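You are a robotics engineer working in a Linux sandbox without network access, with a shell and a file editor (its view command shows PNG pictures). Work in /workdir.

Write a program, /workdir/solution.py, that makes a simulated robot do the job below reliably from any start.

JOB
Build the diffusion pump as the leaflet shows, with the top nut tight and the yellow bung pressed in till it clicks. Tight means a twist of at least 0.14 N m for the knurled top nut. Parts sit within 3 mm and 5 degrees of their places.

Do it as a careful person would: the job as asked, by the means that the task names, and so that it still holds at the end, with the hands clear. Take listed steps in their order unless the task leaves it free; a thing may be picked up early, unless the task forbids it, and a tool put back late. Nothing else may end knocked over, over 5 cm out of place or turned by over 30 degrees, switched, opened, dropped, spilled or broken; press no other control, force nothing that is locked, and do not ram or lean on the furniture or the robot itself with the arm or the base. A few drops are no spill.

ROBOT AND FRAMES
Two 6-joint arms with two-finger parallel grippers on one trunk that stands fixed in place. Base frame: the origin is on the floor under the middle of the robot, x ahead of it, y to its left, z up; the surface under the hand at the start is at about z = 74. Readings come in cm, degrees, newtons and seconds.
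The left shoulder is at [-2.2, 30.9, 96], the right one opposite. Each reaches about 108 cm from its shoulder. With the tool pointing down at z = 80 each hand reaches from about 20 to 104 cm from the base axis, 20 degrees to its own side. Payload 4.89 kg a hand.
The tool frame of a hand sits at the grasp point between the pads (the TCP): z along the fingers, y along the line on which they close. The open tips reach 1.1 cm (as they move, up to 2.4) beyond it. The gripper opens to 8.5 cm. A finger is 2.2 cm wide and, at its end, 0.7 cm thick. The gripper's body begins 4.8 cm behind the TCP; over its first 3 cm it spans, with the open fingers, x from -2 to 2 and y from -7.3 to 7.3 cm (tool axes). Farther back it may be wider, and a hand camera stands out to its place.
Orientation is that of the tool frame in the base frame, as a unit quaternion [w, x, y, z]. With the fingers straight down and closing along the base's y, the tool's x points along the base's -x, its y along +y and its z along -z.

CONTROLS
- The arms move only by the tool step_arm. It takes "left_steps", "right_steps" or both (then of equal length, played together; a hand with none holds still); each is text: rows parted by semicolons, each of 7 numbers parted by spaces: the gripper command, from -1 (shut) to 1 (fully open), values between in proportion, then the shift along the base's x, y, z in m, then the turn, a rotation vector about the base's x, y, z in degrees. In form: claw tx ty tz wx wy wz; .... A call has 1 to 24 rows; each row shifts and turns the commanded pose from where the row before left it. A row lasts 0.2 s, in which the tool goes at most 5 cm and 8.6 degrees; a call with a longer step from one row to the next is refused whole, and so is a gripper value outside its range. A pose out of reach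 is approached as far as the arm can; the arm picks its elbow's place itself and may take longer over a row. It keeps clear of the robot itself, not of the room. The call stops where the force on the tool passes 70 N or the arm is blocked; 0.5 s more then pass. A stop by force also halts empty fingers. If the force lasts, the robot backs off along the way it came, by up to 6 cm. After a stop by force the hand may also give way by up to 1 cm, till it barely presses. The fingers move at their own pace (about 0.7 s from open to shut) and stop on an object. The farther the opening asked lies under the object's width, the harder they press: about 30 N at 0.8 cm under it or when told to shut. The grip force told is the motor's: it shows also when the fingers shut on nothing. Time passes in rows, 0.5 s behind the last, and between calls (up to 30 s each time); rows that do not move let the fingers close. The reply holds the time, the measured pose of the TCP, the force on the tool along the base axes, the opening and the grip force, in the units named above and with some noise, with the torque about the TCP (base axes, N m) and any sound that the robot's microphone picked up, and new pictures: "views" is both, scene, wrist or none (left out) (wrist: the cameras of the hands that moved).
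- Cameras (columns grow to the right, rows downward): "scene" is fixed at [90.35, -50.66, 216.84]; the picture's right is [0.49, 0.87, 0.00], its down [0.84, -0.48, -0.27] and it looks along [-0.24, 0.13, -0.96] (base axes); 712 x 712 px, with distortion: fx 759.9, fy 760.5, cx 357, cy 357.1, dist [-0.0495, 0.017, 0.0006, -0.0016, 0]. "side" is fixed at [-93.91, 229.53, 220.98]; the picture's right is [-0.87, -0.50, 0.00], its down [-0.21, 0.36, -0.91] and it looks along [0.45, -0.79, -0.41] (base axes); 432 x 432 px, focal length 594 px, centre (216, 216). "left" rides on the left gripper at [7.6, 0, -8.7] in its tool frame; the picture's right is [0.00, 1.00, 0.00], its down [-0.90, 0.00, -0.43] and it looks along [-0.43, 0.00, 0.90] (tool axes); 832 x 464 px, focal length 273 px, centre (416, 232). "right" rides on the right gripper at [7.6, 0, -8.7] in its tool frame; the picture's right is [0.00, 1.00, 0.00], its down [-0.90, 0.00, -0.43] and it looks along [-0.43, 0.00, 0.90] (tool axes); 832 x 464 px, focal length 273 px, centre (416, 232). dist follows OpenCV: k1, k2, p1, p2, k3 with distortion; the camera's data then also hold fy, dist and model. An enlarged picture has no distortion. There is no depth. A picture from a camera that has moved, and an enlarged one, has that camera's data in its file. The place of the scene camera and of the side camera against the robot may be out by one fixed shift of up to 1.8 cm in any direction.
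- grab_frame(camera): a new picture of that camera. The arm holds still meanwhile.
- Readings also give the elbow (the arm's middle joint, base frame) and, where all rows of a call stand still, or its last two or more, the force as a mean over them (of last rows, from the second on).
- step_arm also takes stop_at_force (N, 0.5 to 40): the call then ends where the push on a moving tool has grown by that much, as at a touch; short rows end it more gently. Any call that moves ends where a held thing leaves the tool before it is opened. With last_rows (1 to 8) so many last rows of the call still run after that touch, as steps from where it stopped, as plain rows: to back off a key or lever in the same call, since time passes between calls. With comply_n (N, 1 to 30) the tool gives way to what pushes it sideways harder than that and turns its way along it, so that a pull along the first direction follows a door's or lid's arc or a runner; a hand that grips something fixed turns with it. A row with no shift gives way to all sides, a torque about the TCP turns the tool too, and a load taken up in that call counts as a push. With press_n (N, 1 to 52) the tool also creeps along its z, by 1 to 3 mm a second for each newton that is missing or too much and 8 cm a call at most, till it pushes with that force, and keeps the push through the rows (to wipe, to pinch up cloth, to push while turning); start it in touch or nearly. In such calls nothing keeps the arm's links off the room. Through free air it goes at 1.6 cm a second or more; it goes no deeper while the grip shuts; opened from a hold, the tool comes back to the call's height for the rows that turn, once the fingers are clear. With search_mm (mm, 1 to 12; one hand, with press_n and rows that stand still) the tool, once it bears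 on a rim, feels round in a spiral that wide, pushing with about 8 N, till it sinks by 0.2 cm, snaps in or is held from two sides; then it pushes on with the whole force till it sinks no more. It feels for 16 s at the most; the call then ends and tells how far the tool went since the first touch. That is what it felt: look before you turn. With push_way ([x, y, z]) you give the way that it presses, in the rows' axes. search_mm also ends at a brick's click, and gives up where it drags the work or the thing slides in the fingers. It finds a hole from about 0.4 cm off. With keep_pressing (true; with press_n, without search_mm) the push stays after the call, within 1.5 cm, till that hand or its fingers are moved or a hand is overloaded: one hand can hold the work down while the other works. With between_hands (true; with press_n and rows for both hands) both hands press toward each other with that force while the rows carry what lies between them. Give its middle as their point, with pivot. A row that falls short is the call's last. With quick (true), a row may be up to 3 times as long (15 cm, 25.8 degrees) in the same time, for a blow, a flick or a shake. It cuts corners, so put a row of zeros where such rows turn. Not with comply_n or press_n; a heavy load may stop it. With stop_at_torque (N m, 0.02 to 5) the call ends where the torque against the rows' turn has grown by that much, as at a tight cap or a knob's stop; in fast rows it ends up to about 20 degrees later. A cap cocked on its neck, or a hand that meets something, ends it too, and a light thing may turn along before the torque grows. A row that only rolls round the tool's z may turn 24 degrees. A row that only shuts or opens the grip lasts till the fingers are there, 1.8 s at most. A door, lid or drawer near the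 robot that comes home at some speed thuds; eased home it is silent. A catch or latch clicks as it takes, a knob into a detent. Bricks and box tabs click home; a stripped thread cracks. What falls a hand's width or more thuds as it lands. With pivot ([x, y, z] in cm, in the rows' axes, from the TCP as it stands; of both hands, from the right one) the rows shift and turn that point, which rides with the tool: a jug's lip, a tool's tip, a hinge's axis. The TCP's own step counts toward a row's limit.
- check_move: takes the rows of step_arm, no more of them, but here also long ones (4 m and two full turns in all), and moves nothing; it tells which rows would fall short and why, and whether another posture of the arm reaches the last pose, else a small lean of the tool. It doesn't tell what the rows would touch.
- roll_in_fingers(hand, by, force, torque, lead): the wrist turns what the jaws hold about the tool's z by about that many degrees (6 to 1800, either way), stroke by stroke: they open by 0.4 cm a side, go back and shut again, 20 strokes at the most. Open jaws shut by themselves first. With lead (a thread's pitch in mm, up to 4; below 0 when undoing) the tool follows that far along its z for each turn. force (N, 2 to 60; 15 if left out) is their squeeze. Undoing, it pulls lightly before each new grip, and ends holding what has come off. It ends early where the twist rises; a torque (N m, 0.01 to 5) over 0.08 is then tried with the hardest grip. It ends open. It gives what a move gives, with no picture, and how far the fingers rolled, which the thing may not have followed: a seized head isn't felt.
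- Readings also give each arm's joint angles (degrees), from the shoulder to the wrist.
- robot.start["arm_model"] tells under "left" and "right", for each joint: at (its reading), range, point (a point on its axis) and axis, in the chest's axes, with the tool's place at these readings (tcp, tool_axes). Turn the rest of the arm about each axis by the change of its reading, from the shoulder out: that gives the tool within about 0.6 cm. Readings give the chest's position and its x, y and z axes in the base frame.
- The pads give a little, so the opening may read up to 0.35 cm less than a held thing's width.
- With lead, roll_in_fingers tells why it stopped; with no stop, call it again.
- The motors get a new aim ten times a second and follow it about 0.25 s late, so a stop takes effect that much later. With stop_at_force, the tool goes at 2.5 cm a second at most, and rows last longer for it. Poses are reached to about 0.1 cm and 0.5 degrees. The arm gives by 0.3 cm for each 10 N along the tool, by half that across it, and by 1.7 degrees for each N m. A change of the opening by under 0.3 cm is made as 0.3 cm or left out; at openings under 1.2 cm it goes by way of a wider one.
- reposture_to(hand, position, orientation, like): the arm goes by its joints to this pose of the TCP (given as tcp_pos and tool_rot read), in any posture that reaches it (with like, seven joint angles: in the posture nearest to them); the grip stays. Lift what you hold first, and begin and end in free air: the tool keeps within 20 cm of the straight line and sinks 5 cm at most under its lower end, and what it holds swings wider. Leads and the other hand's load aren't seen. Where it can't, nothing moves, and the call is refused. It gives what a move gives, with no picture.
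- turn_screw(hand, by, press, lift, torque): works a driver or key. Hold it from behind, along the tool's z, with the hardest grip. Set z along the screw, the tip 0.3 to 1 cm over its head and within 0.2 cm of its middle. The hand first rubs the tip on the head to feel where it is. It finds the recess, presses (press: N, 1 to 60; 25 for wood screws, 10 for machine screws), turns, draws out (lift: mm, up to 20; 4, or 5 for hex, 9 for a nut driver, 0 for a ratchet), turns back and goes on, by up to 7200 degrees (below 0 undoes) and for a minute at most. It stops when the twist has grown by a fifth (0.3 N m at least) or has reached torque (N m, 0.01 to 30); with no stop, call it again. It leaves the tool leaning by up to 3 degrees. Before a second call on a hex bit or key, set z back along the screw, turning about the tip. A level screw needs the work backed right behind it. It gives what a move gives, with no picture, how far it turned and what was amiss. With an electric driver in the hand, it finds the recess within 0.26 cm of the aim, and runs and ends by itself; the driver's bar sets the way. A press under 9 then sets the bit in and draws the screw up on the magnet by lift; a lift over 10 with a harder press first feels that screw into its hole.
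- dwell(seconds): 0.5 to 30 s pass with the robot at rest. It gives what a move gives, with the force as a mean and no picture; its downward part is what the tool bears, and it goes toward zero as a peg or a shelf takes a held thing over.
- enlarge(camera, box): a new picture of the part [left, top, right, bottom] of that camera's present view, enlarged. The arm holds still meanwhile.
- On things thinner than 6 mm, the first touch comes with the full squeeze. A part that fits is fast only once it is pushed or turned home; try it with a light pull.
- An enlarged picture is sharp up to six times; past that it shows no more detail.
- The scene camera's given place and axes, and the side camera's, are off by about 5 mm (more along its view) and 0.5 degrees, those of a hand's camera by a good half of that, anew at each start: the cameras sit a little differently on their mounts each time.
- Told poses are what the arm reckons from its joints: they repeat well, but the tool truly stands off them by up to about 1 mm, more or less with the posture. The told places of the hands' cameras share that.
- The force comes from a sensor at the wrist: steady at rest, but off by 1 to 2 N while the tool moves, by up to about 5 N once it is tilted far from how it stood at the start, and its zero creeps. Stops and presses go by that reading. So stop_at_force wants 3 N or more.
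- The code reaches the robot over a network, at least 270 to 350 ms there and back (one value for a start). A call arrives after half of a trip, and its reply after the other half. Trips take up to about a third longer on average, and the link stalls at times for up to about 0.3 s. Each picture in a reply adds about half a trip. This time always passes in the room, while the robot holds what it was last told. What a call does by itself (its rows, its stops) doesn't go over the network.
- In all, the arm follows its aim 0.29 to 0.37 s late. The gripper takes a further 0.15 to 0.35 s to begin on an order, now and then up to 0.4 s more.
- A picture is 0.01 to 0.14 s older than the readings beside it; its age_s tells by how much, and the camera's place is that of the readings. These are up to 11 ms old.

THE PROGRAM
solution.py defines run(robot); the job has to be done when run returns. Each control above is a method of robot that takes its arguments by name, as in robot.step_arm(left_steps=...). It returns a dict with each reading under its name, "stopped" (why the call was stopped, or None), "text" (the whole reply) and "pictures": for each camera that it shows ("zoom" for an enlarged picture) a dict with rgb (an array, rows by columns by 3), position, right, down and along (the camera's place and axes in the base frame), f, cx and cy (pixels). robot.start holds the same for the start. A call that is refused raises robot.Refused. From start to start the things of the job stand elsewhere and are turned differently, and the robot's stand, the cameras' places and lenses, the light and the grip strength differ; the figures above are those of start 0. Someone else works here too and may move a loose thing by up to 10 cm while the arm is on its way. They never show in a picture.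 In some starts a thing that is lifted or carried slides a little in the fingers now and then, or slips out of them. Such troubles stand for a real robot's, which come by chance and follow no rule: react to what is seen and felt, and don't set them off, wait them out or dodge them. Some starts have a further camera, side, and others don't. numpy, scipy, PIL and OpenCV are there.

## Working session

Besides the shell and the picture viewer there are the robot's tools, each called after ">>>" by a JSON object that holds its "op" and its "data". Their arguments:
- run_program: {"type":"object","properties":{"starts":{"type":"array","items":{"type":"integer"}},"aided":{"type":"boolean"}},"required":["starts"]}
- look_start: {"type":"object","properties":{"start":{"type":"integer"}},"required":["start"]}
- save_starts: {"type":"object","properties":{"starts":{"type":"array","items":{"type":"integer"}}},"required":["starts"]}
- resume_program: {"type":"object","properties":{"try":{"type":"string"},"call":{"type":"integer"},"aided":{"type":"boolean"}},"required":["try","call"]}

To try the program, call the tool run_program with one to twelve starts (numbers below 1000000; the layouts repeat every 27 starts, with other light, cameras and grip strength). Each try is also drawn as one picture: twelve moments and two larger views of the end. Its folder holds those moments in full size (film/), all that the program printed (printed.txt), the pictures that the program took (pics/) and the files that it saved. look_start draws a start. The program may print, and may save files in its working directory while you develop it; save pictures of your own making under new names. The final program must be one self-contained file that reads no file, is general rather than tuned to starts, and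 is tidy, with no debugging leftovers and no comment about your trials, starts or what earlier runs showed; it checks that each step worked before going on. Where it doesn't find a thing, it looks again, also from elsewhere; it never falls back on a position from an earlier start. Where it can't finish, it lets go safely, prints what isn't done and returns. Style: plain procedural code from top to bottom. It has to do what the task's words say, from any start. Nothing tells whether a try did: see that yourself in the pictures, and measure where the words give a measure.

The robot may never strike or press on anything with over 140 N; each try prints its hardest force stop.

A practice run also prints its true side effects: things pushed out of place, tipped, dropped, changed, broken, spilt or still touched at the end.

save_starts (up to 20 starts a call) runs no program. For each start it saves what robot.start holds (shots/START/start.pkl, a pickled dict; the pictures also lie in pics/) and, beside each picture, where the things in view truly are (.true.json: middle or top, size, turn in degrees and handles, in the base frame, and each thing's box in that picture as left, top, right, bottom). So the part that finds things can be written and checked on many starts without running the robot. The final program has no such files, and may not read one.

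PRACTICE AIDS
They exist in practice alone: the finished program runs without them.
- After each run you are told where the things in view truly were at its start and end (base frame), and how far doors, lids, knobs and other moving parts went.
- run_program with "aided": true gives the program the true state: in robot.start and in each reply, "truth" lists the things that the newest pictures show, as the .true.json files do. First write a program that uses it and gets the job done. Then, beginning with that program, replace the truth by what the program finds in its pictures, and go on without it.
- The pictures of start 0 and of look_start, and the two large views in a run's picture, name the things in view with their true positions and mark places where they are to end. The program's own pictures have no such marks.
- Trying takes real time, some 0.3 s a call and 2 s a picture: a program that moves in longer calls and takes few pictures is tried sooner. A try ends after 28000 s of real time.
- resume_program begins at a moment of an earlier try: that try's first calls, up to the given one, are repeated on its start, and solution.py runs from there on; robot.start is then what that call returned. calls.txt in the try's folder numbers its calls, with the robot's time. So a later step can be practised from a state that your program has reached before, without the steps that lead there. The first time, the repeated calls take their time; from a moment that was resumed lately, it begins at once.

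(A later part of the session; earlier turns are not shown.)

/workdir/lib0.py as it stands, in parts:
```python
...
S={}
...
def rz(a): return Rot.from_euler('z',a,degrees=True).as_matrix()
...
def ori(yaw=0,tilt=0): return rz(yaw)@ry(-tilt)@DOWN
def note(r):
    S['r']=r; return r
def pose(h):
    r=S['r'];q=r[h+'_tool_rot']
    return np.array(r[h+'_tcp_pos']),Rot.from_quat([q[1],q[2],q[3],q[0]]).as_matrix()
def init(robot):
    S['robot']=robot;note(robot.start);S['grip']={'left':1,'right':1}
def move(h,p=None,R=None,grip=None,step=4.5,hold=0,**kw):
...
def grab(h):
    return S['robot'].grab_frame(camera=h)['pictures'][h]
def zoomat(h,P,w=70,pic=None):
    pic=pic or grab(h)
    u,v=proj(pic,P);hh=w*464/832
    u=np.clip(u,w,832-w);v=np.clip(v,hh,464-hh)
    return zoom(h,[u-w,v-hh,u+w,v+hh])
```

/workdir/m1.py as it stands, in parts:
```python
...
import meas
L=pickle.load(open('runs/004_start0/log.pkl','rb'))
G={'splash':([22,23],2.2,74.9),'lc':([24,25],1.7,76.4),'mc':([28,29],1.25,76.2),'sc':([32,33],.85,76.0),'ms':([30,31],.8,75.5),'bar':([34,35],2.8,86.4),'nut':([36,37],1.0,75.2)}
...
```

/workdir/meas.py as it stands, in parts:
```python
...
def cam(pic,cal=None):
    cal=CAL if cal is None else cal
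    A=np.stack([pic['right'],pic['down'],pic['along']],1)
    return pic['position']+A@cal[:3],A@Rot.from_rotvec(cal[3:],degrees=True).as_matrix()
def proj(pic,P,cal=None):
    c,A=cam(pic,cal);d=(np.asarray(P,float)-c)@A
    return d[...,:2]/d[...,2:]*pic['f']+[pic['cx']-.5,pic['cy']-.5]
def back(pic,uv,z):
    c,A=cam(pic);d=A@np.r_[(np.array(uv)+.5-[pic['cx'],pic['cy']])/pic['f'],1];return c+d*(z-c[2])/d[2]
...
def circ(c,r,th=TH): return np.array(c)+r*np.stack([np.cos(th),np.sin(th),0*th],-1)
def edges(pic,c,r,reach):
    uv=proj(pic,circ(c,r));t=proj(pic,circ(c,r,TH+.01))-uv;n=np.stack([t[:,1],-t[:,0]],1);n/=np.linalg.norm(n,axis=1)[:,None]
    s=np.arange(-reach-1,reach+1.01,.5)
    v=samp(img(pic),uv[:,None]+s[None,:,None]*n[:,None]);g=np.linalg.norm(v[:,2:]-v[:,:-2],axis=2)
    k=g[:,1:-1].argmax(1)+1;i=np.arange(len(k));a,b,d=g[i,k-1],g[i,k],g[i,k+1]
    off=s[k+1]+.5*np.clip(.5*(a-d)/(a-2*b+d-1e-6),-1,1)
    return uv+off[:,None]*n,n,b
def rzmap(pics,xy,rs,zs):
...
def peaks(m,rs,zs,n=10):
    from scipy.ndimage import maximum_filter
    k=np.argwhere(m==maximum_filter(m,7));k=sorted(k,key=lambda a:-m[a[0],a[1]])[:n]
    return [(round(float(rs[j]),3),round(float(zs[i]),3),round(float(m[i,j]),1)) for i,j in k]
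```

View /workdir/v/b.png

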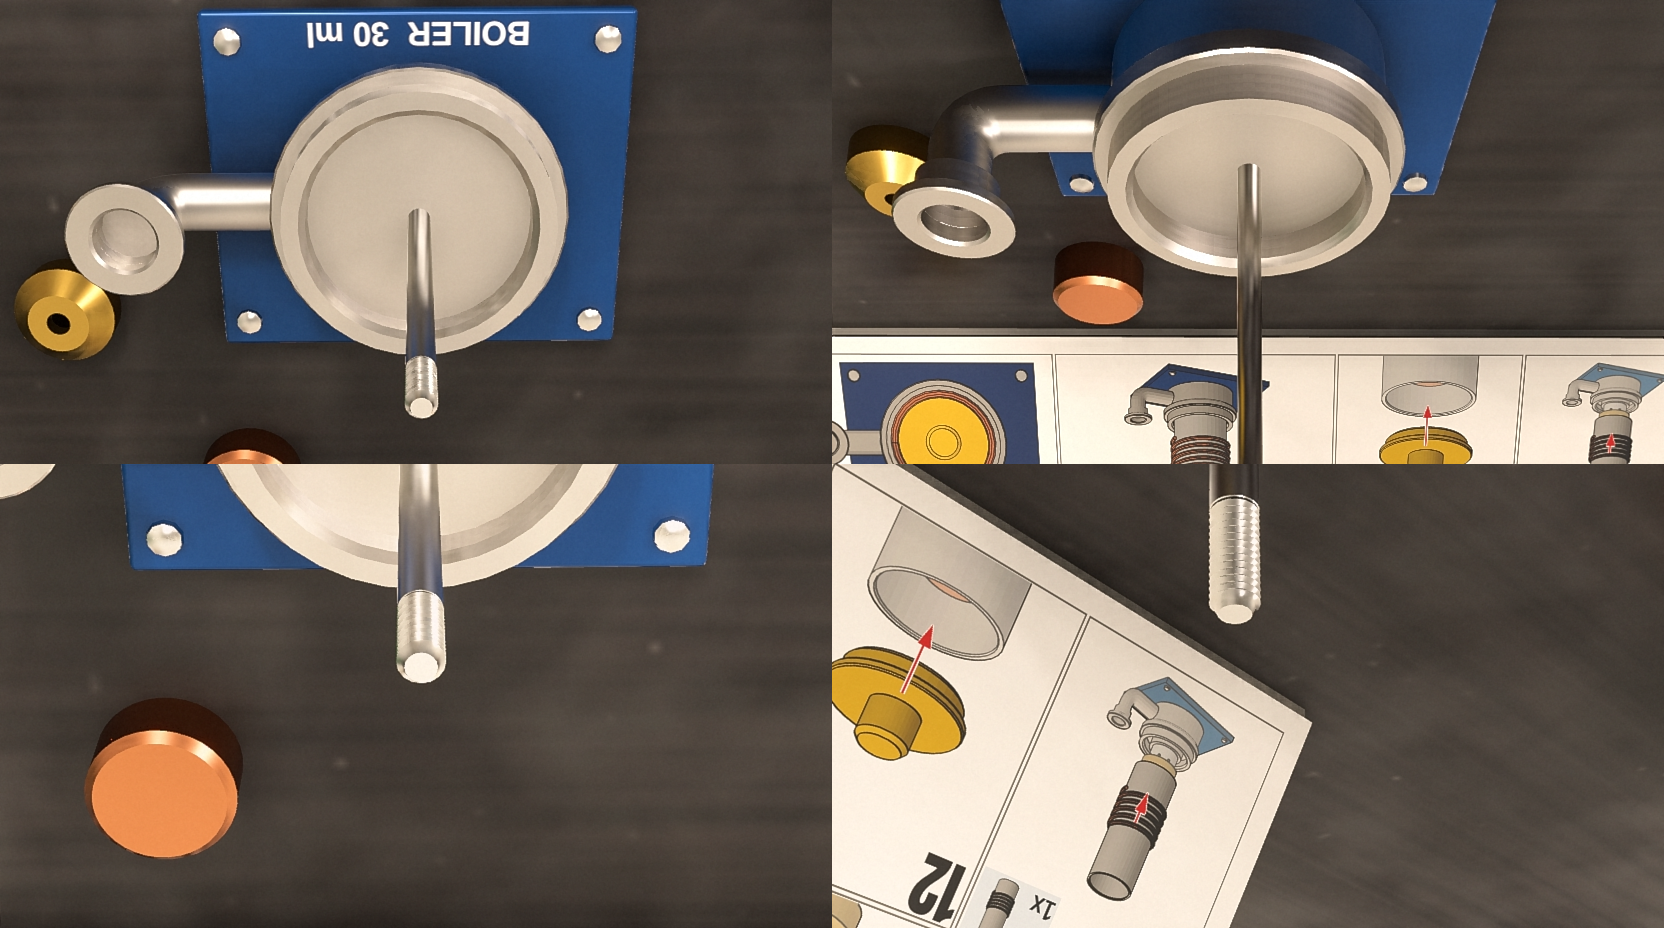

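```bash
cd /workdir; cat > m2.py <<'E'
from meas import *
import meas
L=pickle.load(open('runs/004_start0/log.pkl','rb'))
def tri(obs):
    M=np.zeros((3,3));b=np.zeros(3)
    for pic,uv in obs:
        c,A=cam(pic);d=A@np.r_[(np.array(uv)+.5-[pic['cx'],pic['cy']])/pic['f'],1];d/=np.linalg.norm(d);Q=np.eye(3)-np.outer(d,d);M+=Q;b+=Q@c
    return np.linalg.solve(M,b)
tip=tri([(L[1][2],(421,667-464)),(L[17][2],(1235-832,614-464))]);print('tip',tip)
print('foot',tri([(L[0][2],(419,214)),(L[12][2],(1248-832,168))]))
print('port',tri([(L[0][2],(125,239)),(L[12][2],(954-832,224))]))
print('thread start',tri([(L[1][2],(421,592-464)),(L[17][2],(1235-832,498-464))]))
for nm,a,b in(('bolt',(250,322),(1081-832,184)),('bolt',(589,320),(1415-832,184)),('corner',(227,341),(1063-832,196)),('corner',(613,340),(1436-832,195))):print(nm,tri([(L[0][2],a),(L[12][2],b)]))
for uv in((198,10),(637,10)):print(back(L[0][2],uv,74.8))
G={'splash':([22,23],2.26,74.9,[41.25,-14.29]),'lc':([24,25],1.85,76.4,[53.02,-31.08]),'mc':([28,29],1.34,76.2,[60.67,-17.44]),'sc':([32,33],.93,76.0,[51.46,-17.42]),'nut':([36,37],1.13,75.2,[57.63,-38.43]),
'tip':([1,5,7,17,19],.2,tip[2],tip[:2])}
obs=[];X=[np.zeros(6)]
for k,(n,(ids,r,z,xy)) in enumerate(G.items()):
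    X.append([*xy,z,r])
    for i in ids:
        pic=L[i][2]
        c=max(((rzmap([pic],np.array(xy)+[a,b],[r],[z])[0,0],a,b) for a in np.arange(-.3,.3,.02) for b in np.arange(-.3,.3,.02)))
        x=np.array(xy)+c[1:];x=np.r_[x,z]
        for reach in(8,4,3):
            e,nn,g=edges(pic,x,r,reach)
            f=lambda x:((proj(pic,circ(x,r))-e)*nn).sum(1)
            x=least_squares(f,x,loss='cauchy',f_scale=reach/4).x
        print(n,i,x,np.median(abs(f(x))));obs.append((k,pic,e,nn))
X=np.concatenate(X)
def F(X):
    o=[((proj(pic,circ(X[6+4*k:9+4*k],X[9+4*k]),X[:6])-e)*nn).sum(1) for k,pic,e,nn in obs]
    return np.concatenate(o+[X[:6]/.25])
s=least_squares(F,X,loss='soft_l1');print(s.x[:6]);print(s.x[6:].reshape(-1,4));print(np.median(abs(s.fun[:-6].reshape(-1,120)),axis=1))
np.save('cal0.npy',s.x[:6])
E
python3 m2.py
```

```text
tip [ 66.646 -30.947  87.623]
foot [ 66.457 -31.012  76.965]
port [ 66.593 -38.762  78.62 ]
thread start [ 66.542 -30.967  85.861]
bolt [ 71.039 -36.411  74.121]
bolt [ 70.966 -25.599  74.11 ]
corner [ 71.737 -37.17   74.072]
corner [ 71.744 -24.75   73.955]
[ 61.321 -37.067  74.8  ]
[ 61.307 -25.01   74.8  ]
splash 22 [ 41.259 -14.294  74.956] 0.15170897672194333
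splash 23 [ 41.254 -14.276  74.85 ] 0.3956587573148468
lc 24 [ 53.019 -31.084  76.471] 0.09900876498843321
lc 25 [ 52.981 -31.065  76.404] 0.3508288959174133
mc 28 [ 60.701 -17.444  76.262] 0.11927928995680387
mc 29 [ 60.649 -17.443  76.167] 0.29005413259500135
sc 32 [ 51.486 -17.441  76.065] 0.07781054534209403
sc 33 [ 51.448 -17.407  75.976] 0.2101681080188945
nut 36 [ 57.631 -38.442  75.319] 0.1226664573989277
nut 37 [ 57.557 -38.418  75.216] 0.2057614386028832
tip 1 [ 65.785 -30.962  89.236] 0.40508304879418255
tip 5 [ 66.336 -31.362  88.67 ] 0.21946095570068117
tip 7 [ 66.276 -30.443  88.847] 0.31537942547756725
tip 17 [ 66.012 -31.669  88.254] 0.11458073094747273
tip 19 [ 66.473 -30.974  88.59 ] 0.13068205205435302
[-0.05   0.046  0.839  0.048  0.203  0.563]
[[ 41.436 -14.222  74.873   2.195]
 [ 53.193 -31.029  76.358   1.797]
 [ 60.886 -17.389  76.113   1.304]
 [ 51.663 -17.37   75.943   0.904]
 [ 57.825 -38.369  75.163   1.102]
 [ 66.584 -30.944  87.745   0.206]]
[0.174 0.204 0.14  0.182 0.249 0.284 0.224 0.261 0.184 0.155 0.623 0.67  0.377 0.235 0.511]
```

```bash
cd /workdir; cat > m3.py <<'E'
from meas import *
import meas
meas.CAL=np.load('cal0.npy')
L=pickle.load(open('runs/004_start0/log.pkl','rb'))
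def prof(n,ids,xy,rs,zs,k=8):
    pics=[L[i][2] for i in ids];xy=np.array(xy,float)
    best=max((np.sort(rzmap(pics,xy+[a,b],rs[::2],zs[::2]).ravel())[-12:].sum(),a,b) for a in np.arange(-.06,.07,.03) for b in np.arange(-.06,.1,.03))
    xy=xy+best[1:]
    m=rzmap(pics,xy,rs,zs);print(n,xy,peaks(m,rs,zs,k));return m
A=np.arange
prof('base',[0,4,6,8,12,16,18],[66.584,-30.944],A(2.7,4.4,.015),A(76,79,.03),12)
prof('ls',[26,27],[84.9,-68.57],A(.2,2.6,.015),A(73.9,75.7,.03))
prof('ms',[30,31],[77.8,-59.97],A(.2,2.1,.015),A(73.9,75.7,.03))
prof('ss',[2,20],[70.5,-41.67],A(.2,1.7,.015),A(73.9,75.7,.03))
prof('cap',[3,11,15,21],[76.6,-36.57],A(1.2,1.8,.015),A(73.9,75.8,.03))
prof('bung',[38,39],[60,-52.47],A(.8,3.1,.015),A(73.9,76.6,.03))
prof('barrel',[34,35],[69.3,-3.77],A(2.3,3.1,.015),A(85.9,86.8,.03))
prof('lc',[24,25],[53.193,-31.029],A(.25,.6,.007),A(76,76.6,.02),4)
prof('sp',[22,23],[41.436,-14.222],A(.25,.6,.007),A(74.4,75.1,.02),4)
prof('nut',[36,37],[57.825,-38.369],A(.25,.6,.007),A(74.8,75.4,.02),4)
prof('port',[2,10,14,20],[66.6,-38.7],A(.7,1.7,.015),A(78.4,79.4,.03),4)
E
time python3 m3.py
```

```text
base [ 66.554 -30.914] [(3.99, 77.38, 17.8), (3.135, 78.31, 17.8), (2.955, 78.13, 16.4), (3.585, 78.34, 16.1), (2.94, 77.44, 13.3), (3.24, 76.75, 9.3), (3.15, 76.99, 8.9), (3.195, 77.71, 8.8), (3.555, 77.38, 8.8), (3.315, 76.96, 8.8), (3.405, 76.27, 8.8), (3.75, 78.61, 8.6)]
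ls [ 84.9  -68.57] [(0.335, 75.43, 20.0), (0.35, 75.43, 20.0), (0.35, 75.46, 20.0), (2.345, 74.83, 20.0), (0.29, 75.1, 8.3), (2.345, 73.96, 8.2), (0.215, 75.31, 6.2), (0.47, 74.92, 5.6)]
ms [ 77.83 -59.97] [(0.335, 75.43, 20.0), (0.35, 75.43, 20.0), (0.365, 75.43, 20.0), (0.335, 75.46, 20.0), (0.35, 75.46, 20.0), (0.365, 75.46, 20.0), (0.35, 75.49, 20.0), (1.895, 74.83, 19.1)]
ss [ 70.44 -41.67] [(0.335, 75.31, 20.0), (0.35, 75.31, 20.0), (0.32, 75.34, 20.0), (0.335, 75.34, 20.0), (0.35, 75.34, 20.0), (0.365, 75.34, 20.0), (0.32, 75.37, 20.0), (0.335, 75.37, 20.0)]
cap [ 76.54 -36.48] [(1.65, 75.4, 19.1), (1.44, 75.58, 17.7), (1.65, 73.99, 10.5), (1.305, 75.1, 5.5), (1.245, 74.05, 4.1), (1.32, 74.26, 3.8)]
bung [ 59.97 -52.47] [(2.9, 74.92, 19.3), (1.1, 76.18, 15.2), (0.905, 76.36, 14.1), (1.085, 74.98, 11.3), (1.115, 75.79, 6.7), (1.16, 76.54, 6.6), (1.34, 75.19, 6.6), (1.205, 75.55, 6.4)]
barrel [69.27 -3.8 ] [(2.6, 86.26, 20.0), (2.615, 86.26, 20.0), (2.585, 86.29, 20.0), (2.6, 86.29, 20.0), (2.615, 86.29, 20.0), (2.63, 86.29, 20.0), (2.645, 86.29, 20.0), (2.66, 86.29, 20.0)]
lc [ 53.193 -31.029] [(0.327, 76.26, 20.0), (0.334, 76.26, 20.0), (0.341, 76.26, 20.0), (0.327, 76.28, 20.0)]
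sp [ 41.436 -14.222] [(0.334, 74.78, 20.0), (0.341, 74.78, 20.0), (0.348, 74.78, 20.0), (0.355, 74.78, 20.0)]
nut [ 57.795 -38.369] [(0.334, 75.1, 20.0), (0.341, 75.1, 20.0), (0.334, 75.12, 20.0), (0.341, 75.12, 20.0)]
port [ 66.54 -38.76] [(1.135, 78.88, 9.4), (1.195, 78.76, 9.4), (1.045, 78.4, 7.1), (0.715, 78.4, 6.1)]
real	1m13.706s
user	1m13.293s
sys	0m0.185s
```

```bash
cd /workdir; sed -e 's/^def proj(/def mproj(/; s/\bproj(/mproj(/g; s/mmproj/mproj/g' meas.py > meas_in.py; cat > t.py <<'E'
CAL=np.array([-0.05,0.046,0.839,0.048,0.203,0.563])
def tips(g): return 1.1+np.sqrt(5.749**2-(g/2-.55)**2)-4.4
def gcmd(g): return min(1,g/4.25-1)
PARTS=[('splash plate',2.2,.9,2.2,.9,0),('large chimney',1.8,2.4,1.8,2.4,0),('large jet skirt',2.35,1.5,2.35,.87,0),('medium chimney',1.3,2.2,1.3,2.2,0),('medium jet skirt',1.9,1.5,1.9,.87,0),
('small chimney',.9,2.0,.9,2.0,0),('small jet skirt',1.5,1.5,1.5,.87,-37),('knurled top nut',1.1,1.2,1.1,1.2,0),('copper cold cap',1.65,1.6,1.45,1.6,0),('pump barrel',2.85,12.4,2.85,12.4,0),('inlet bung',1.1,2.4,2.9,.96,0)]
ROD=np.array([66.57,-30.93,87.8])
def brief(tag):
    r=S['r'];T={t['name']:(t['centre'],t['tilt']) for t in r.get('truth',[])}
    print(tag,r['t'],r['right_tcp_pos'],r['right_ft_force'],r.get('right_mean force'),r['right_torque'],r['right_finger_gap'],r['right_finger_force'],r['stopped'],T.get(S['n']),[l for l in r['text'].split('\n') if not l.startswith(('left','right_','right j','chest','t:'))])
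def run(robot):
    init(robot)
    move('left',[47,35,112])
    T={t['name']:np.array(t['centre']) for t in robot.start['truth']}
    log=[];H='right'
    def shot(tag,P,size,pic=None):
        pic=pic or grab(H)
        d=(np.array(P)-pic['position'])@pic['along']
        w=min(400,max(70,size*273/d*832/464/2))
        z=zoomat(H,P,w,pic); log.append((tag,np.array(P),dict(z),{k:v for k,v in S['r'].items() if k!='pictures'})); log.append(('wide',np.array(P),dict(pic),None));pickle.dump(log,open('log.pkl','wb'));return z
    for n,r,h,fr,fz,yaw in PARTS:
        S['n']=n;c=T[n]
        foot={'large chimney':1.0,'medium chimney':.8,'small chimney':.6,'pump barrel':9.4,'inlet bung':1.15}.get(n,.15)
        gz=74+foot+tips(2*r)
        move(H,np.r_[c[:2],max(95,pose(H)[0][2])],ori(yaw),grip=gcmd(2*r+2.4))
        move(H,np.r_[c[:2],gz+4],ori(yaw),hold=1)
        move(H,np.r_[c[:2],gz],ori(yaw),stop_at_force=6);brief(n+' down')
        move(H,grip=-1,hold=2);brief('closed')
        below=gz-74
        move(H,np.r_[c[:2],ROD[2]+below+3.5]);brief('up')
        move(H,np.r_[ROD[:2],ROD[2]+below+3.5],ori(0),hold=2)
        p=pose(H)[0];x=p+[0,0,fz-below]
        z=shot(n,x,2*fr+2.5)
        for reach in(40,20,10,5,3,3):
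            e,nn,g=edges(z,x,fr,reach)
            f=lambda x:((mproj(z,circ(x,fr))-e)*nn).sum(1)
            x=least_squares(f,x,loss='cauchy',f_scale=reach/4).x
        off=x-p-[0,0,fz-below];print('in hand',off,np.median(abs(f(x))));brief('held')
        if np.abs(off).max()>.4: off*=0
        tgt=ROD-[off[0],off[1],0]+[0,0,below]
        if n=='inlet bung': tgt[2]+=2.0
        move(H,tgt+[0,0,.5]);move(H,tgt+[0,0,.5],hold=1)
        shot('above',x,12)
        if n=='knurled top nut':
            move(H,tgt-[0,0,1.5],stop_at_force=4,step=.2);brief('touch')
            for k in range(4):
                note(robot.roll_in_fingers(hand=H,by=1800,lead=1.0,torque=.17,force=20));brief('roll')
                if 'twist' in S['r']['text'] or 'torque' in str(S['r']['stopped']): break
        elif n=='inlet bung':
            move(H,tgt-[0,0,1.5],stop_at_force=4,step=.2);brief('touch')
            move(H,hold=8,press_n=35);brief('press')
        else:
            low=max(ROD[2]-4.3,77.4+below-.3) if n!='pump barrel' else 77.4+below-.3
            move(H,tgt-[0,0,1.0],stop_at_force=4,step=.3);brief('enter')
            move(H,np.r_[tgt[:2],low],stop_at_force=4);brief('lower')
        move(H,grip=gcmd(2*r+1.4),hold=2);brief('open')
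        move(H,np.r_[ROD[:2],96 if n not in('pump barrel','inlet bung') else 99],ori(0),hold=2)
        shot('after',ROD-[0,0,5],13);brief('after')
E
cat lib0.py meas_in.py t.py > solution.py
```

```text
(no output)
```

>>> {"op": "run_program", "data": {"starts": [0], "aided": true}}

```text
start 0: the program ran to its end; ended at 483 s after 201 calls; force stops 0; side effects: none; picture: runs/005_start0/film.png
truly, at the start (base frame, cm): splash plate middle [41.5, -14.3, 74.4], turned -28.0 degrees; large chimney middle [53.2, -31.1, 75.2], turned -137.0 degrees; large jet skirt middle [84.9, -68.6, 74.7], turned -70.0 degrees; medium chimney middle [60.9, -17.4, 75.1], turned 132.0 degrees; medium jet skirt middle [77.8, -60.0, 74.7], turned -1.0 degrees; small chimney middle [51.7, -17.4, 75.0], turned 76.0 degrees; small jet skirt middle [70.5, -41.7, 74.7], turned -50.0 degrees; copper cold cap middle [76.6, -36.6, 74.8], turned -46.0 degrees; pump barrel middle [69.3, -3.8, 80.2], turned -135.0 degrees; knurled top nut middle [57.9, -38.4, 74.6], turned 116.0 degrees; inlet bung middle [60.0, -52.5, 75.2], turned -130.0 degrees; cap middle [6.7, -64.5, 92.7], turned -171.0 degrees; lab bottle middle [6.7, -64.5, 86.6], turned -171.0 degrees
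truly, at the end (base frame, cm): splash plate middle [66.6, -31.0, 77.8], turned -27.0 degrees; large chimney middle [66.6, -30.9, 79.5], turned -144.0 degrees; large jet skirt middle [66.6, -31.0, 80.5], turned -73.0 degrees; medium chimney middle [66.6, -30.9, 82.4], turned 132.0 degrees; medium jet skirt middle [66.6, -30.9, 83.3], turned -2.0 degrees; small chimney middle [66.6, -31.0, 85.1], turned 73.0 degrees; small jet skirt middle [66.6, -31.0, 85.9], turned -15.0 degrees; copper cold cap middle [66.5, -31.0, 87.5], turned -46.0 degrees; pump barrel middle [66.6, -30.9, 83.6], turned -135.0 degrees; knurled top nut middle [66.6, -31.0, 87.3], turned 88.0 degrees; inlet bung middle [66.6, -30.9, 90.3], turned -130.0 degrees; diffusion pump leaflet middle [90.9, -31.4, 87.3], turned -91.0 degrees
 0.02] 5.79 29.7 None ([66.6, -30.9, 93.0], 0) []
STOP stopped in row 3 (right hand): the force on the tool changed by as much as was asked; the commanded pose now lies on the row's line, as far along as the tool got
lower 448.0 [66.56, -30.96, 88.77] [0.6, 0.5, -5.2] None [-0.08, 0.08, 0.03] 5.79 30.1 stopped in row 3 (right hand): the force on the tool changed by as much as was asked; the commanded pose now lies on the row's line, as far along as the tool got ([66.6, -31.0, 83.6], 0) ["stopped in row 3 (right hand): the force on the tool changed by as much as was asked; the commanded pose now lies on the row's line, as far along as the tool got"]
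open 450.1 [66.57, -30.95, 88.79] [1.0, 0.1, 0.1] [0.78, 0.2, -0.86] [-0.03, 0.15, 0.02] 7.15 0.0 None ([66.6, -30.9, 83.6], 0) []
after 452.1 [66.55, -30.92, 98.98] [0.5, 0.3, -0.4] [0.13, 0.34, 0.12] [-0.04, 0.07, 0.0] 7.15 0.1 None ([66.6, -30.9, 83.6], 0) []
inlet bung down 460.3 [60.05, -52.52, 77.63] [0.9, 0.3, -0.2] None [-0.06, 0.13, 0.03] 4.56 0.0 None ([60.0, -52.5, 75.2], 0) []
closed 462.5 [60.06, -52.52, 77.65] [0.6, 0.4, -0.1] [0.71, 0.44, -0.1] [-0.05, 0.09, 0.02] 2.21 29.7 None ([60.0, -52.5, 75.2], 0) []
up 464.3 [60.0, -52.47, 94.86] [0.4, 0.2, -1.1] None [-0.04, 0.06, 0.0] 2.21 29.3 None ([60.0, -52.5, 92.4], 0) []
in hand [-0.112  0.001 -0.153] 1.0505406271664346
held 467.0 [66.53, -30.91, 94.87] [0.6, 0.2, -0.5] [0.91, 0.8, -0.41] [-0.04, 0.06, 0.01] 2.21 29.6 None ([66.5, -30.9, 92.4], 0) []
STOP stopped in row 5 (right hand): the force on the tool changed by as much as was asked; the commanded pose now lies on the row's line, as far along as the tool got
touch 474.0 [66.64, -30.93, 93.37] [-0.6, 1.2, 0.7] None [-0.09, 0.12, 0.02] 2.21 29.5 stopped in row 5 (right hand): the force on the tool changed by as much as was asked; the commanded pose now lies on the row's line, as far along as the tool got ([66.6, -30.9, 90.9], 0) ["stopped in row 5 (right hand): the force on the tool changed by as much as was asked; the commanded pose now lies on the row's line, as far along as the tool got"]
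press 476.9 [66.69, -30.92, 92.5] [-6.5, -0.2, 34.2] [-4.34, 0.84, 23.7] [-0.01, 0.39, -0.02] 2.21 29.7 None ([66.6, -30.9, 90.3], 0) ['heard: snap']
open 479.8 [66.7, -30.93, 92.5] [0.6, 0.4, 0.0] [0.45, 0.54, 0.09] [-0.07, 0.09, 0.02] 3.65 0.1 None ([66.6, -30.9, 90.3], 0) []
after 481.7 [66.56, -30.98, 97.32] [0.8, 0.4, -0.2] [0.44, 0.3, 0.11] [-0.06, 0.13, 0.01] 3.65 0.1 None ([66.6, -30.9, 90.3], 0) []
```

```bash
cd /workdir; grep -v '^STOP' runs/005_start0/printed.txt | sed 's/; the commanded pose now lies on the row.s line, as far along as the tool got//g; s/stopped in row \([0-9]*\) (right hand): the force on the tool changed by as much as was asked/F\1/g' | egrep -v '^(up|held|after|closed)' | cut -c1-330; python3 - <<'E'
import pickle,numpy as np,cv2
L=[l for l in pickle.load(open('runs/005_start0/log.pkl','rb')) if l[0]!='wide']
ims=[]
for i,(tag,P,z,r) in enumerate(L):
    im=z['rgb'][:,116:716].copy(); im=cv2.resize(im,(300,232),interpolation=cv2.INTER_AREA);cv2.putText(im,str(i),(3,15),0,.5,(255,0,255));ims.append(im)
while len(ims)%6:ims.append(ims[0]*0)
cv2.imwrite('v/a.png',np.vstack([np.hstack(ims[i:i+6]) for i in range(0,len(ims),6)])[...,::-1])
E
```

```text
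splash plate down 10.6 [41.56, -14.31, 76.34] [0.2, 0.0, 0.0] None [-0.01, 0.03, 0.02] 6.8 0.1 None ([41.5, -14.3, 74.4], 0) []
in hand [-0.137  0.031 -0.128] 0.20772745946243554
enter 24.6 [66.69, -31.02, 89.21] [0.2, -0.5, -1.2] None [0.08, 0.03, 0.0] 4.4 29.7 None ([66.6, -31.0, 87.3], 0) []
lower 28.0 [66.71, -30.97, 83.43] [0.1, -0.2, -0.7] None [0.03, 0.01, 0.01] 4.4 29.8 None ([66.6, -31.0, 81.5], 0) []
open 30.0 [66.72, -30.97, 83.43] [0.2, -0.2, 0.1] [0.23, -0.15, -0.09] [0.02, 0.02, 0.01] 5.84 0.2 None ([66.6, -31.0, 77.8], 0) []
large chimney down 39.6 [53.18, -31.11, 77.35] [0.7, -0.1, -0.4] None [0.01, 0.1, 0.0] 6.11 0.1 None ([53.2, -31.1, 75.2], 0) []
in hand [-0.018 -0.001 -0.123] 0.21243533802816356
enter 52.6 [66.61, -30.87, 90.13] [0.0, 0.3, -0.8] None [-0.03, 0.01, 0.02] 3.52 29.4 None ([66.6, -30.9, 88.0], 0) []
lower 56.3 [66.61, -30.93, 83.51] [0.3, -0.4, -0.6] None [0.07, 0.05, 0.01] 3.52 29.4 None ([66.6, -30.9, 81.4], 0) []
open 58.4 [66.61, -30.93, 83.52] [0.4, -0.6, -0.2] [0.4, -0.55, -0.25] [0.09, 0.06, 0.0] 5.04 0.0 None ([66.6, -30.9, 79.5], 0) []
large jet skirt down 69.2 [84.89, -68.61, 76.37] [0.1, -0.3, 0.2] None [0.05, 0.02, 0.01] 7.12 0.1 None ([84.9, -68.6, 74.7], 0) []
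in hand [ 0.04  -0.028 -0.126] 0.31849378612487744
enter 84.2 [66.55, -30.94, 89.1] [0.4, -0.4, -0.8] None [0.04, 0.06, 0.01] 4.61 29.9 None ([66.6, -30.9, 87.5], 0) []
lower 87.4 [66.53, -30.94, 83.48] [0.5, -0.1, -0.7] None [-0.01, 0.02, 0.01] 4.61 30.1 None ([66.6, -31.0, 81.9], 0) []
open 89.5 [66.53, -30.95, 83.49] [0.1, 0.3, -0.1] [0.26, 0.02, -0.46] [-0.05, 0.01, 0.01] 6.16 0.0 None ([66.6, -31.0, 80.5], 0) []
medium chimney down 99.4 [60.9, -17.41, 77.2] [0.4, -0.5, 0.4] None [0.07, 0.05, 0.02] 5.04 0.1 None ([60.9, -17.4, 75.1], 0) []
in hand [-0.008  0.019 -0.079] 0.4179535481420239
enter 112.5 [66.59, -30.95, 89.97] [0.1, -0.2, -0.2] None [0.04, 0.02, 0.02] 2.56 29.6 None ([66.6, -30.9, 87.9], 0) []
lower 116.0 [66.6, -30.93, 84.48] [0.5, 0.3, 1.5] None [-0.02, 0.06, 0.02] 2.56 29.7 F2 ([66.6, -30.9, 82.4], 0) ["F2"]
open 118.1 [66.6, -30.94, 84.48] [0.2, 0.1, 0.3] [0.3, 0.1, 0.33] [-0.02, 0.04, 0.01] 3.97 0.1 None ([66.6, -30.9, 82.4], 0) []
medium jet skirt down 128.4 [77.78, -60.03, 76.46] [0.1, -0.1, 0.0] None [0.01, 0.0, 0.01] 6.27 0.0 None ([77.8, -60.0, 74.7], 0) []
in hand [ 0.073  0.005 -0.136] 0.36296869744202526
enter 142.6 [66.52, -30.93, 89.18] [0.1, -0.4, 0.1] None [0.06, 0.01, 0.02] 3.81 29.8 None ([66.6, -30.9, 87.5], 0) []
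lower 145.6 [66.56, -30.94, 85.07] [0.7, 0.3, 0.6] None [0.0, 0.09, 0.02] 3.81 30.3 F2 ([66.6, -30.9, 83.4], 0) ["F2"]
open 147.7 [66.46, -30.91, 85.05] [0.2, 0.1, 0.1] [0.33, 0.02, -0.04] [-0.01, 0.03, 0.02] 5.2 0.1 None ([66.6, -30.9, 83.3], 0) []
small chimney down 157.7 [51.71, -17.43, 77.06] [0.2, -0.2, 0.0] None [0.03, 0.03, 0.01] 4.19 0.1 None ([51.7, -17.4, 75.0], 0) []
in hand [-0.04   0.018 -0.092] 0.21898219551080034
enter 171.6 [66.55, -30.96, 89.83] [0.6, -0.4, -0.3] None [0.07, 0.1, 0.01] 1.73 29.6 None ([66.5, -31.0, 87.8], 0) []
lower 174.0 [66.59, -30.98, 87.16] [0.4, -0.1, 1.7] None [0.02, 0.05, 0.03] 1.73 30.2 F2 ([66.6, -31.0, 85.1], 0) ["F2"]
open 176.1 [66.59, -30.99, 87.16] [0.3, -0.2, 0.5] [0.34, -0.19, 0.54] [0.03, 0.05, 0.02] 3.23 0.0 None ([66.6, -31.0, 85.1], 0) []
small jet skirt down 185.9 [70.51, -41.64, 76.53] [0.2, -0.2, 0.1] None [0.04, 0.02, 0.01] 5.44 0.1 None ([70.5, -41.7, 74.7], 0) []
in hand [ 0.026 -0.012 -0.052] 0.37987253209372174
enter 199.8 [66.55, -30.97, 89.26] [0.1, -0.3, -0.2] None [0.04, 0.02, 0.03] 2.91 29.6 None ([66.6, -31.0, 87.5], 0) []
lower 201.7 [66.53, -30.98, 87.73] [0.6, -0.5, 1.3] None [0.07, 0.06, 0.01] 2.91 29.8 F1 ([66.6, -31.0, 86.0], 0) ["F1"]
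open 203.8 [66.53, -30.98, 87.73] [0.4, -0.7, 0.2] [0.55, -0.6, 0.21] [0.1, 0.04, 0.01] 4.45 0.0 None ([66.6, -31.0, 85.9], 0) []
knurled top nut down 213.8 [57.92, -38.36, 76.57] [0.5, -0.1, -0.1] None [0.01, 0.07, 0.02] 4.72 0.0 None ([57.9, -38.4, 74.6], 0) []
in hand [-0.102  0.015 -0.045] 0.3824577108710122
touch 227.4 [66.64, -30.98, 89.83] [0.0, 0.4, 0.8] None [-0.11, 0.06, 0.01] 2.16 29.6 F7 ([66.6, -31.0, 87.9], 0) ["F7"]
roll 292.5 [66.59, -30.95, 89.57] [0.9, 0.4, -0.5] [0.93, 0.43, -0.31] [-0.06, 0.13, 0.0] 3.33 0.0 None ([66.6, -31.0, 87.6], 0) ['fingers rolled: 1050.0', 'strokes: 7']
roll 355.4 [66.61, -30.95, 89.34] [0.7, 0.7, 0.0] [0.78, 0.56, -0.15] [-0.11, 0.12, 0.01] 3.2 0.0 None ([66.6, -31.0, 87.3], 0) ['fingers rolled: 900.0', 'strokes: 6']
roll 391.1 [66.66, -30.97, 89.3] [0.6, 0.3, -0.5] [0.73, 0.3, -0.47] [-0.05, 0.09, 0.02] 3.2 0.0 the twist at the wrist rose to the torque asked for ([66.6, -31.0, 87.3], 0) ['fingers rolled: 200.0', 'strokes: 4', 'stopped: the twist at the wrist rose to the torque asked for']
open 392.8 [66.66, -30.97, 89.3] [0.7, 0.3, -0.6] [0.65, 0.27, -0.47] [-0.05, 0.1, 0.02] 3.6 0.1 None ([66.6, -31.0, 87.3], 0) []
copper cold cap down 402.3 [76.63, -36.58, 76.54] [1.0, -0.2, -0.2] None [0.04, 0.14, 0.02] 5.73 0.0 None ([76.6, -36.6, 74.8], 0) []
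in hand [-0.874 -0.024  0.754] 0.5492586968765824
enter 415.6 [66.48, -30.94, 89.33] [1.1, 0.3, -0.8] None [-0.04, 0.16, 0.03] 3.28 30.3 None ([66.5, -31.0, 87.6], 0) []
lower 417.1 [66.51, -30.95, 89.18] [0.5, 0.2, 0.4] None [-0.01, 0.06, 0.03] 3.28 29.9 F1 ([66.5, -31.0, 87.5], 0) ["F1"]
open 419.1 [66.51, -30.94, 89.18] [0.4, 0.1, -0.6] [0.51, 0.08, -0.41] [-0.01, 0.05, 0.03] 4.77 0.1 None ([66.5, -31.0, 87.5], 0) []
pump barrel down 429.0 [69.29, -3.83, 85.33] [1.2, 0.2, 0.4] None [-0.03, 0.17, 0.02] 8.16 0.0 None ([69.3, -3.8, 80.2], 0) []
in hand [ 0.634  0.016 -0.818] 0.43076229689154333
enter 442.9 [66.6, -30.89, 98.16] [0.2, 0.1, -4.5] None [-0.01, 0.04, 0.02] 5.79 29.7 None ([66.6, -30.9, 93.0], 0) []
lower 448.0 [66.56, -30.96, 88.77] [0.6, 0.5, -5.2] None [-0.08, 0.08, 0.03] 5.79 30.1 F3 ([66.6, -31.0, 83.6], 0) ["F3"]
open 450.1 [66.57, -30.95, 88.79] [1.0, 0.1, 0.1] [0.78, 0.2, -0.86] [-0.03, 0.15, 0.02] 7.15 0.0 None ([66.6, -30.9, 83.6], 0) []
inlet bung down 460.3 [60.05, -52.52, 77.63] [0.9, 0.3, -0.2] None [-0.06, 0.13, 0.03] 4.56 0.0 None ([60.0, -52.5, 75.2], 0) []
in hand [-0.112  0.001 -0.153] 1.0505406271664346
touch 474.0 [66.64, -30.93, 93.37] [-0.6, 1.2, 0.7] None [-0.09, 0.12, 0.02] 2.21 29.5 F5 ([66.6, -30.9, 90.9], 0) ["F5"]
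press 476.9 [66.69, -30.92, 92.5] [-6.5, -0.2, 34.2] [-4.34, 0.84, 23.7] [-0.01, 0.39, -0.02] 2.21 29.7 None ([66.6, -30.9, 90.3], 0) ['heard: snap']
open 479.8 [66.7, -30.93, 92.5] [0.6, 0.4, 0.0] [0.45, 0.54, 0.09] [-0.07, 0.09, 0.02] 3.65 0.1 None ([66.6, -30.9, 90.3], 0) []
```

View /workdir/v/a.png

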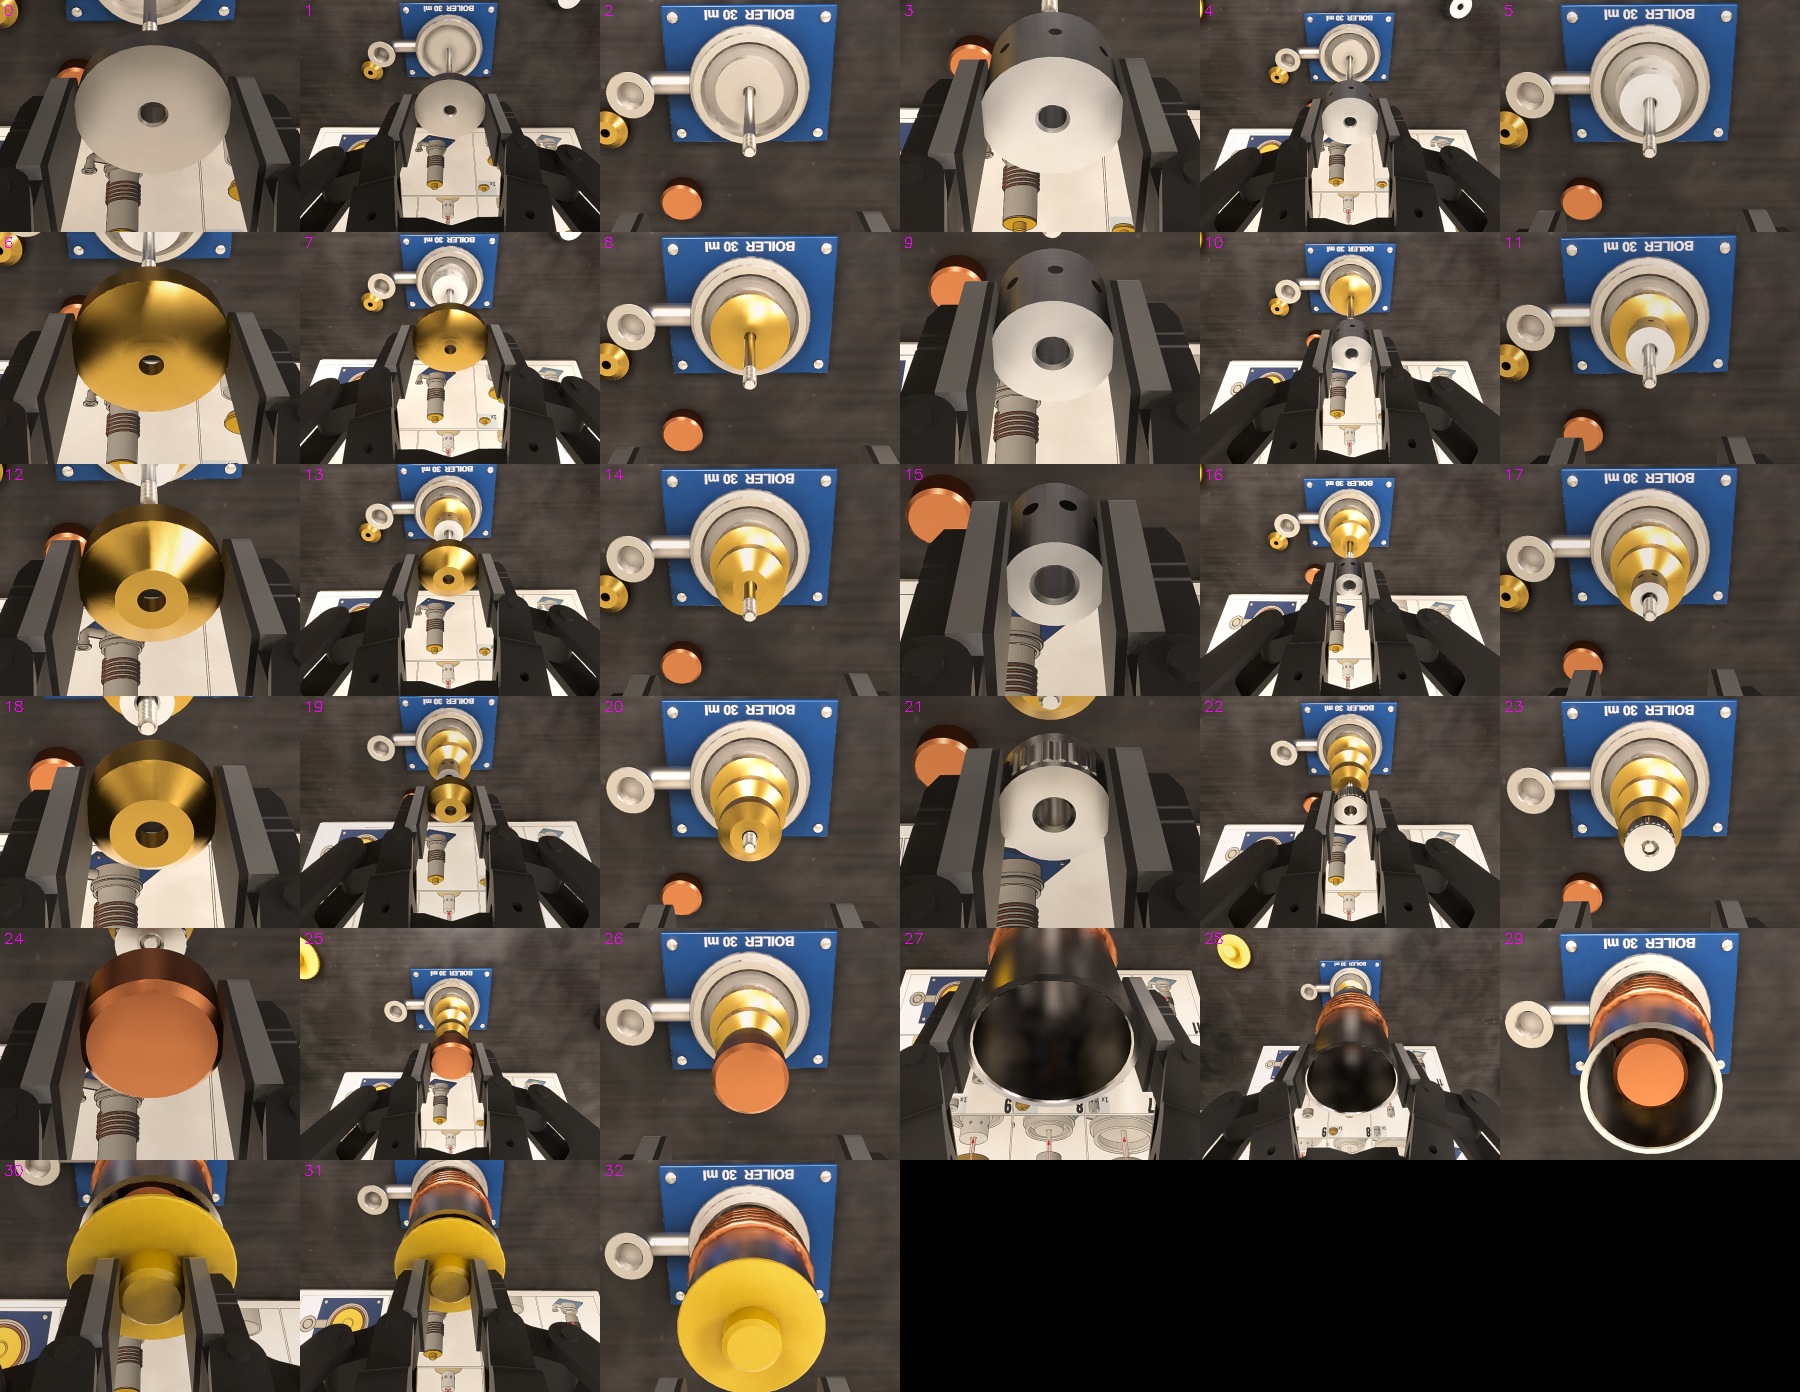

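```bash
cd /workdir; cat > t.py <<'E'
def run(robot):
    init(robot)
    move('left',[42,38,112])
    H='right';log={'truth':{t['name']:t for t in robot.start['truth']},'survey':[],'cal':[],'model':robot.start['arm_model']}
    blue=[]
    for x,y,t in [(52,-56,0),(52,-30,0),(52,-4,0),(74,-4,12),(74,-30,12),(74,-56,12)]:
        r=move(H,[x,y,109],ori(0,t),hold=1,views='wrist');pic=r['pictures'][H];log['survey'].append(pic)
        log['truth'].update({t['name']:t for t in r['truth']})
    L=log['truth']['diffusion pump leaflet']['centre']
    B=np.array([L[0]-24.3,L[1]+.4,80])
    print(log['truth']['diffusion pump leaflet'])
    for yaw,back,side,z in [(0,2,0,104),(-90,2,0,97),(0,0,0,94),(0,2,7,96),(90,2,0,97)]:
        r=move(H,np.r_[B[:2]+rz(yaw)[:2,:2]@[-back,side],z],ori(yaw),hold=2,views='wrist');pic=r['pictures'][H]
        log['cal'].append((pic,zoomat(H,B+[0,0,2],170,pic)))
    pickle.dump(log,open('log.pkl','wb'))
E
cat lib0.py t.py > solution.py
```

```text
(no output)
```

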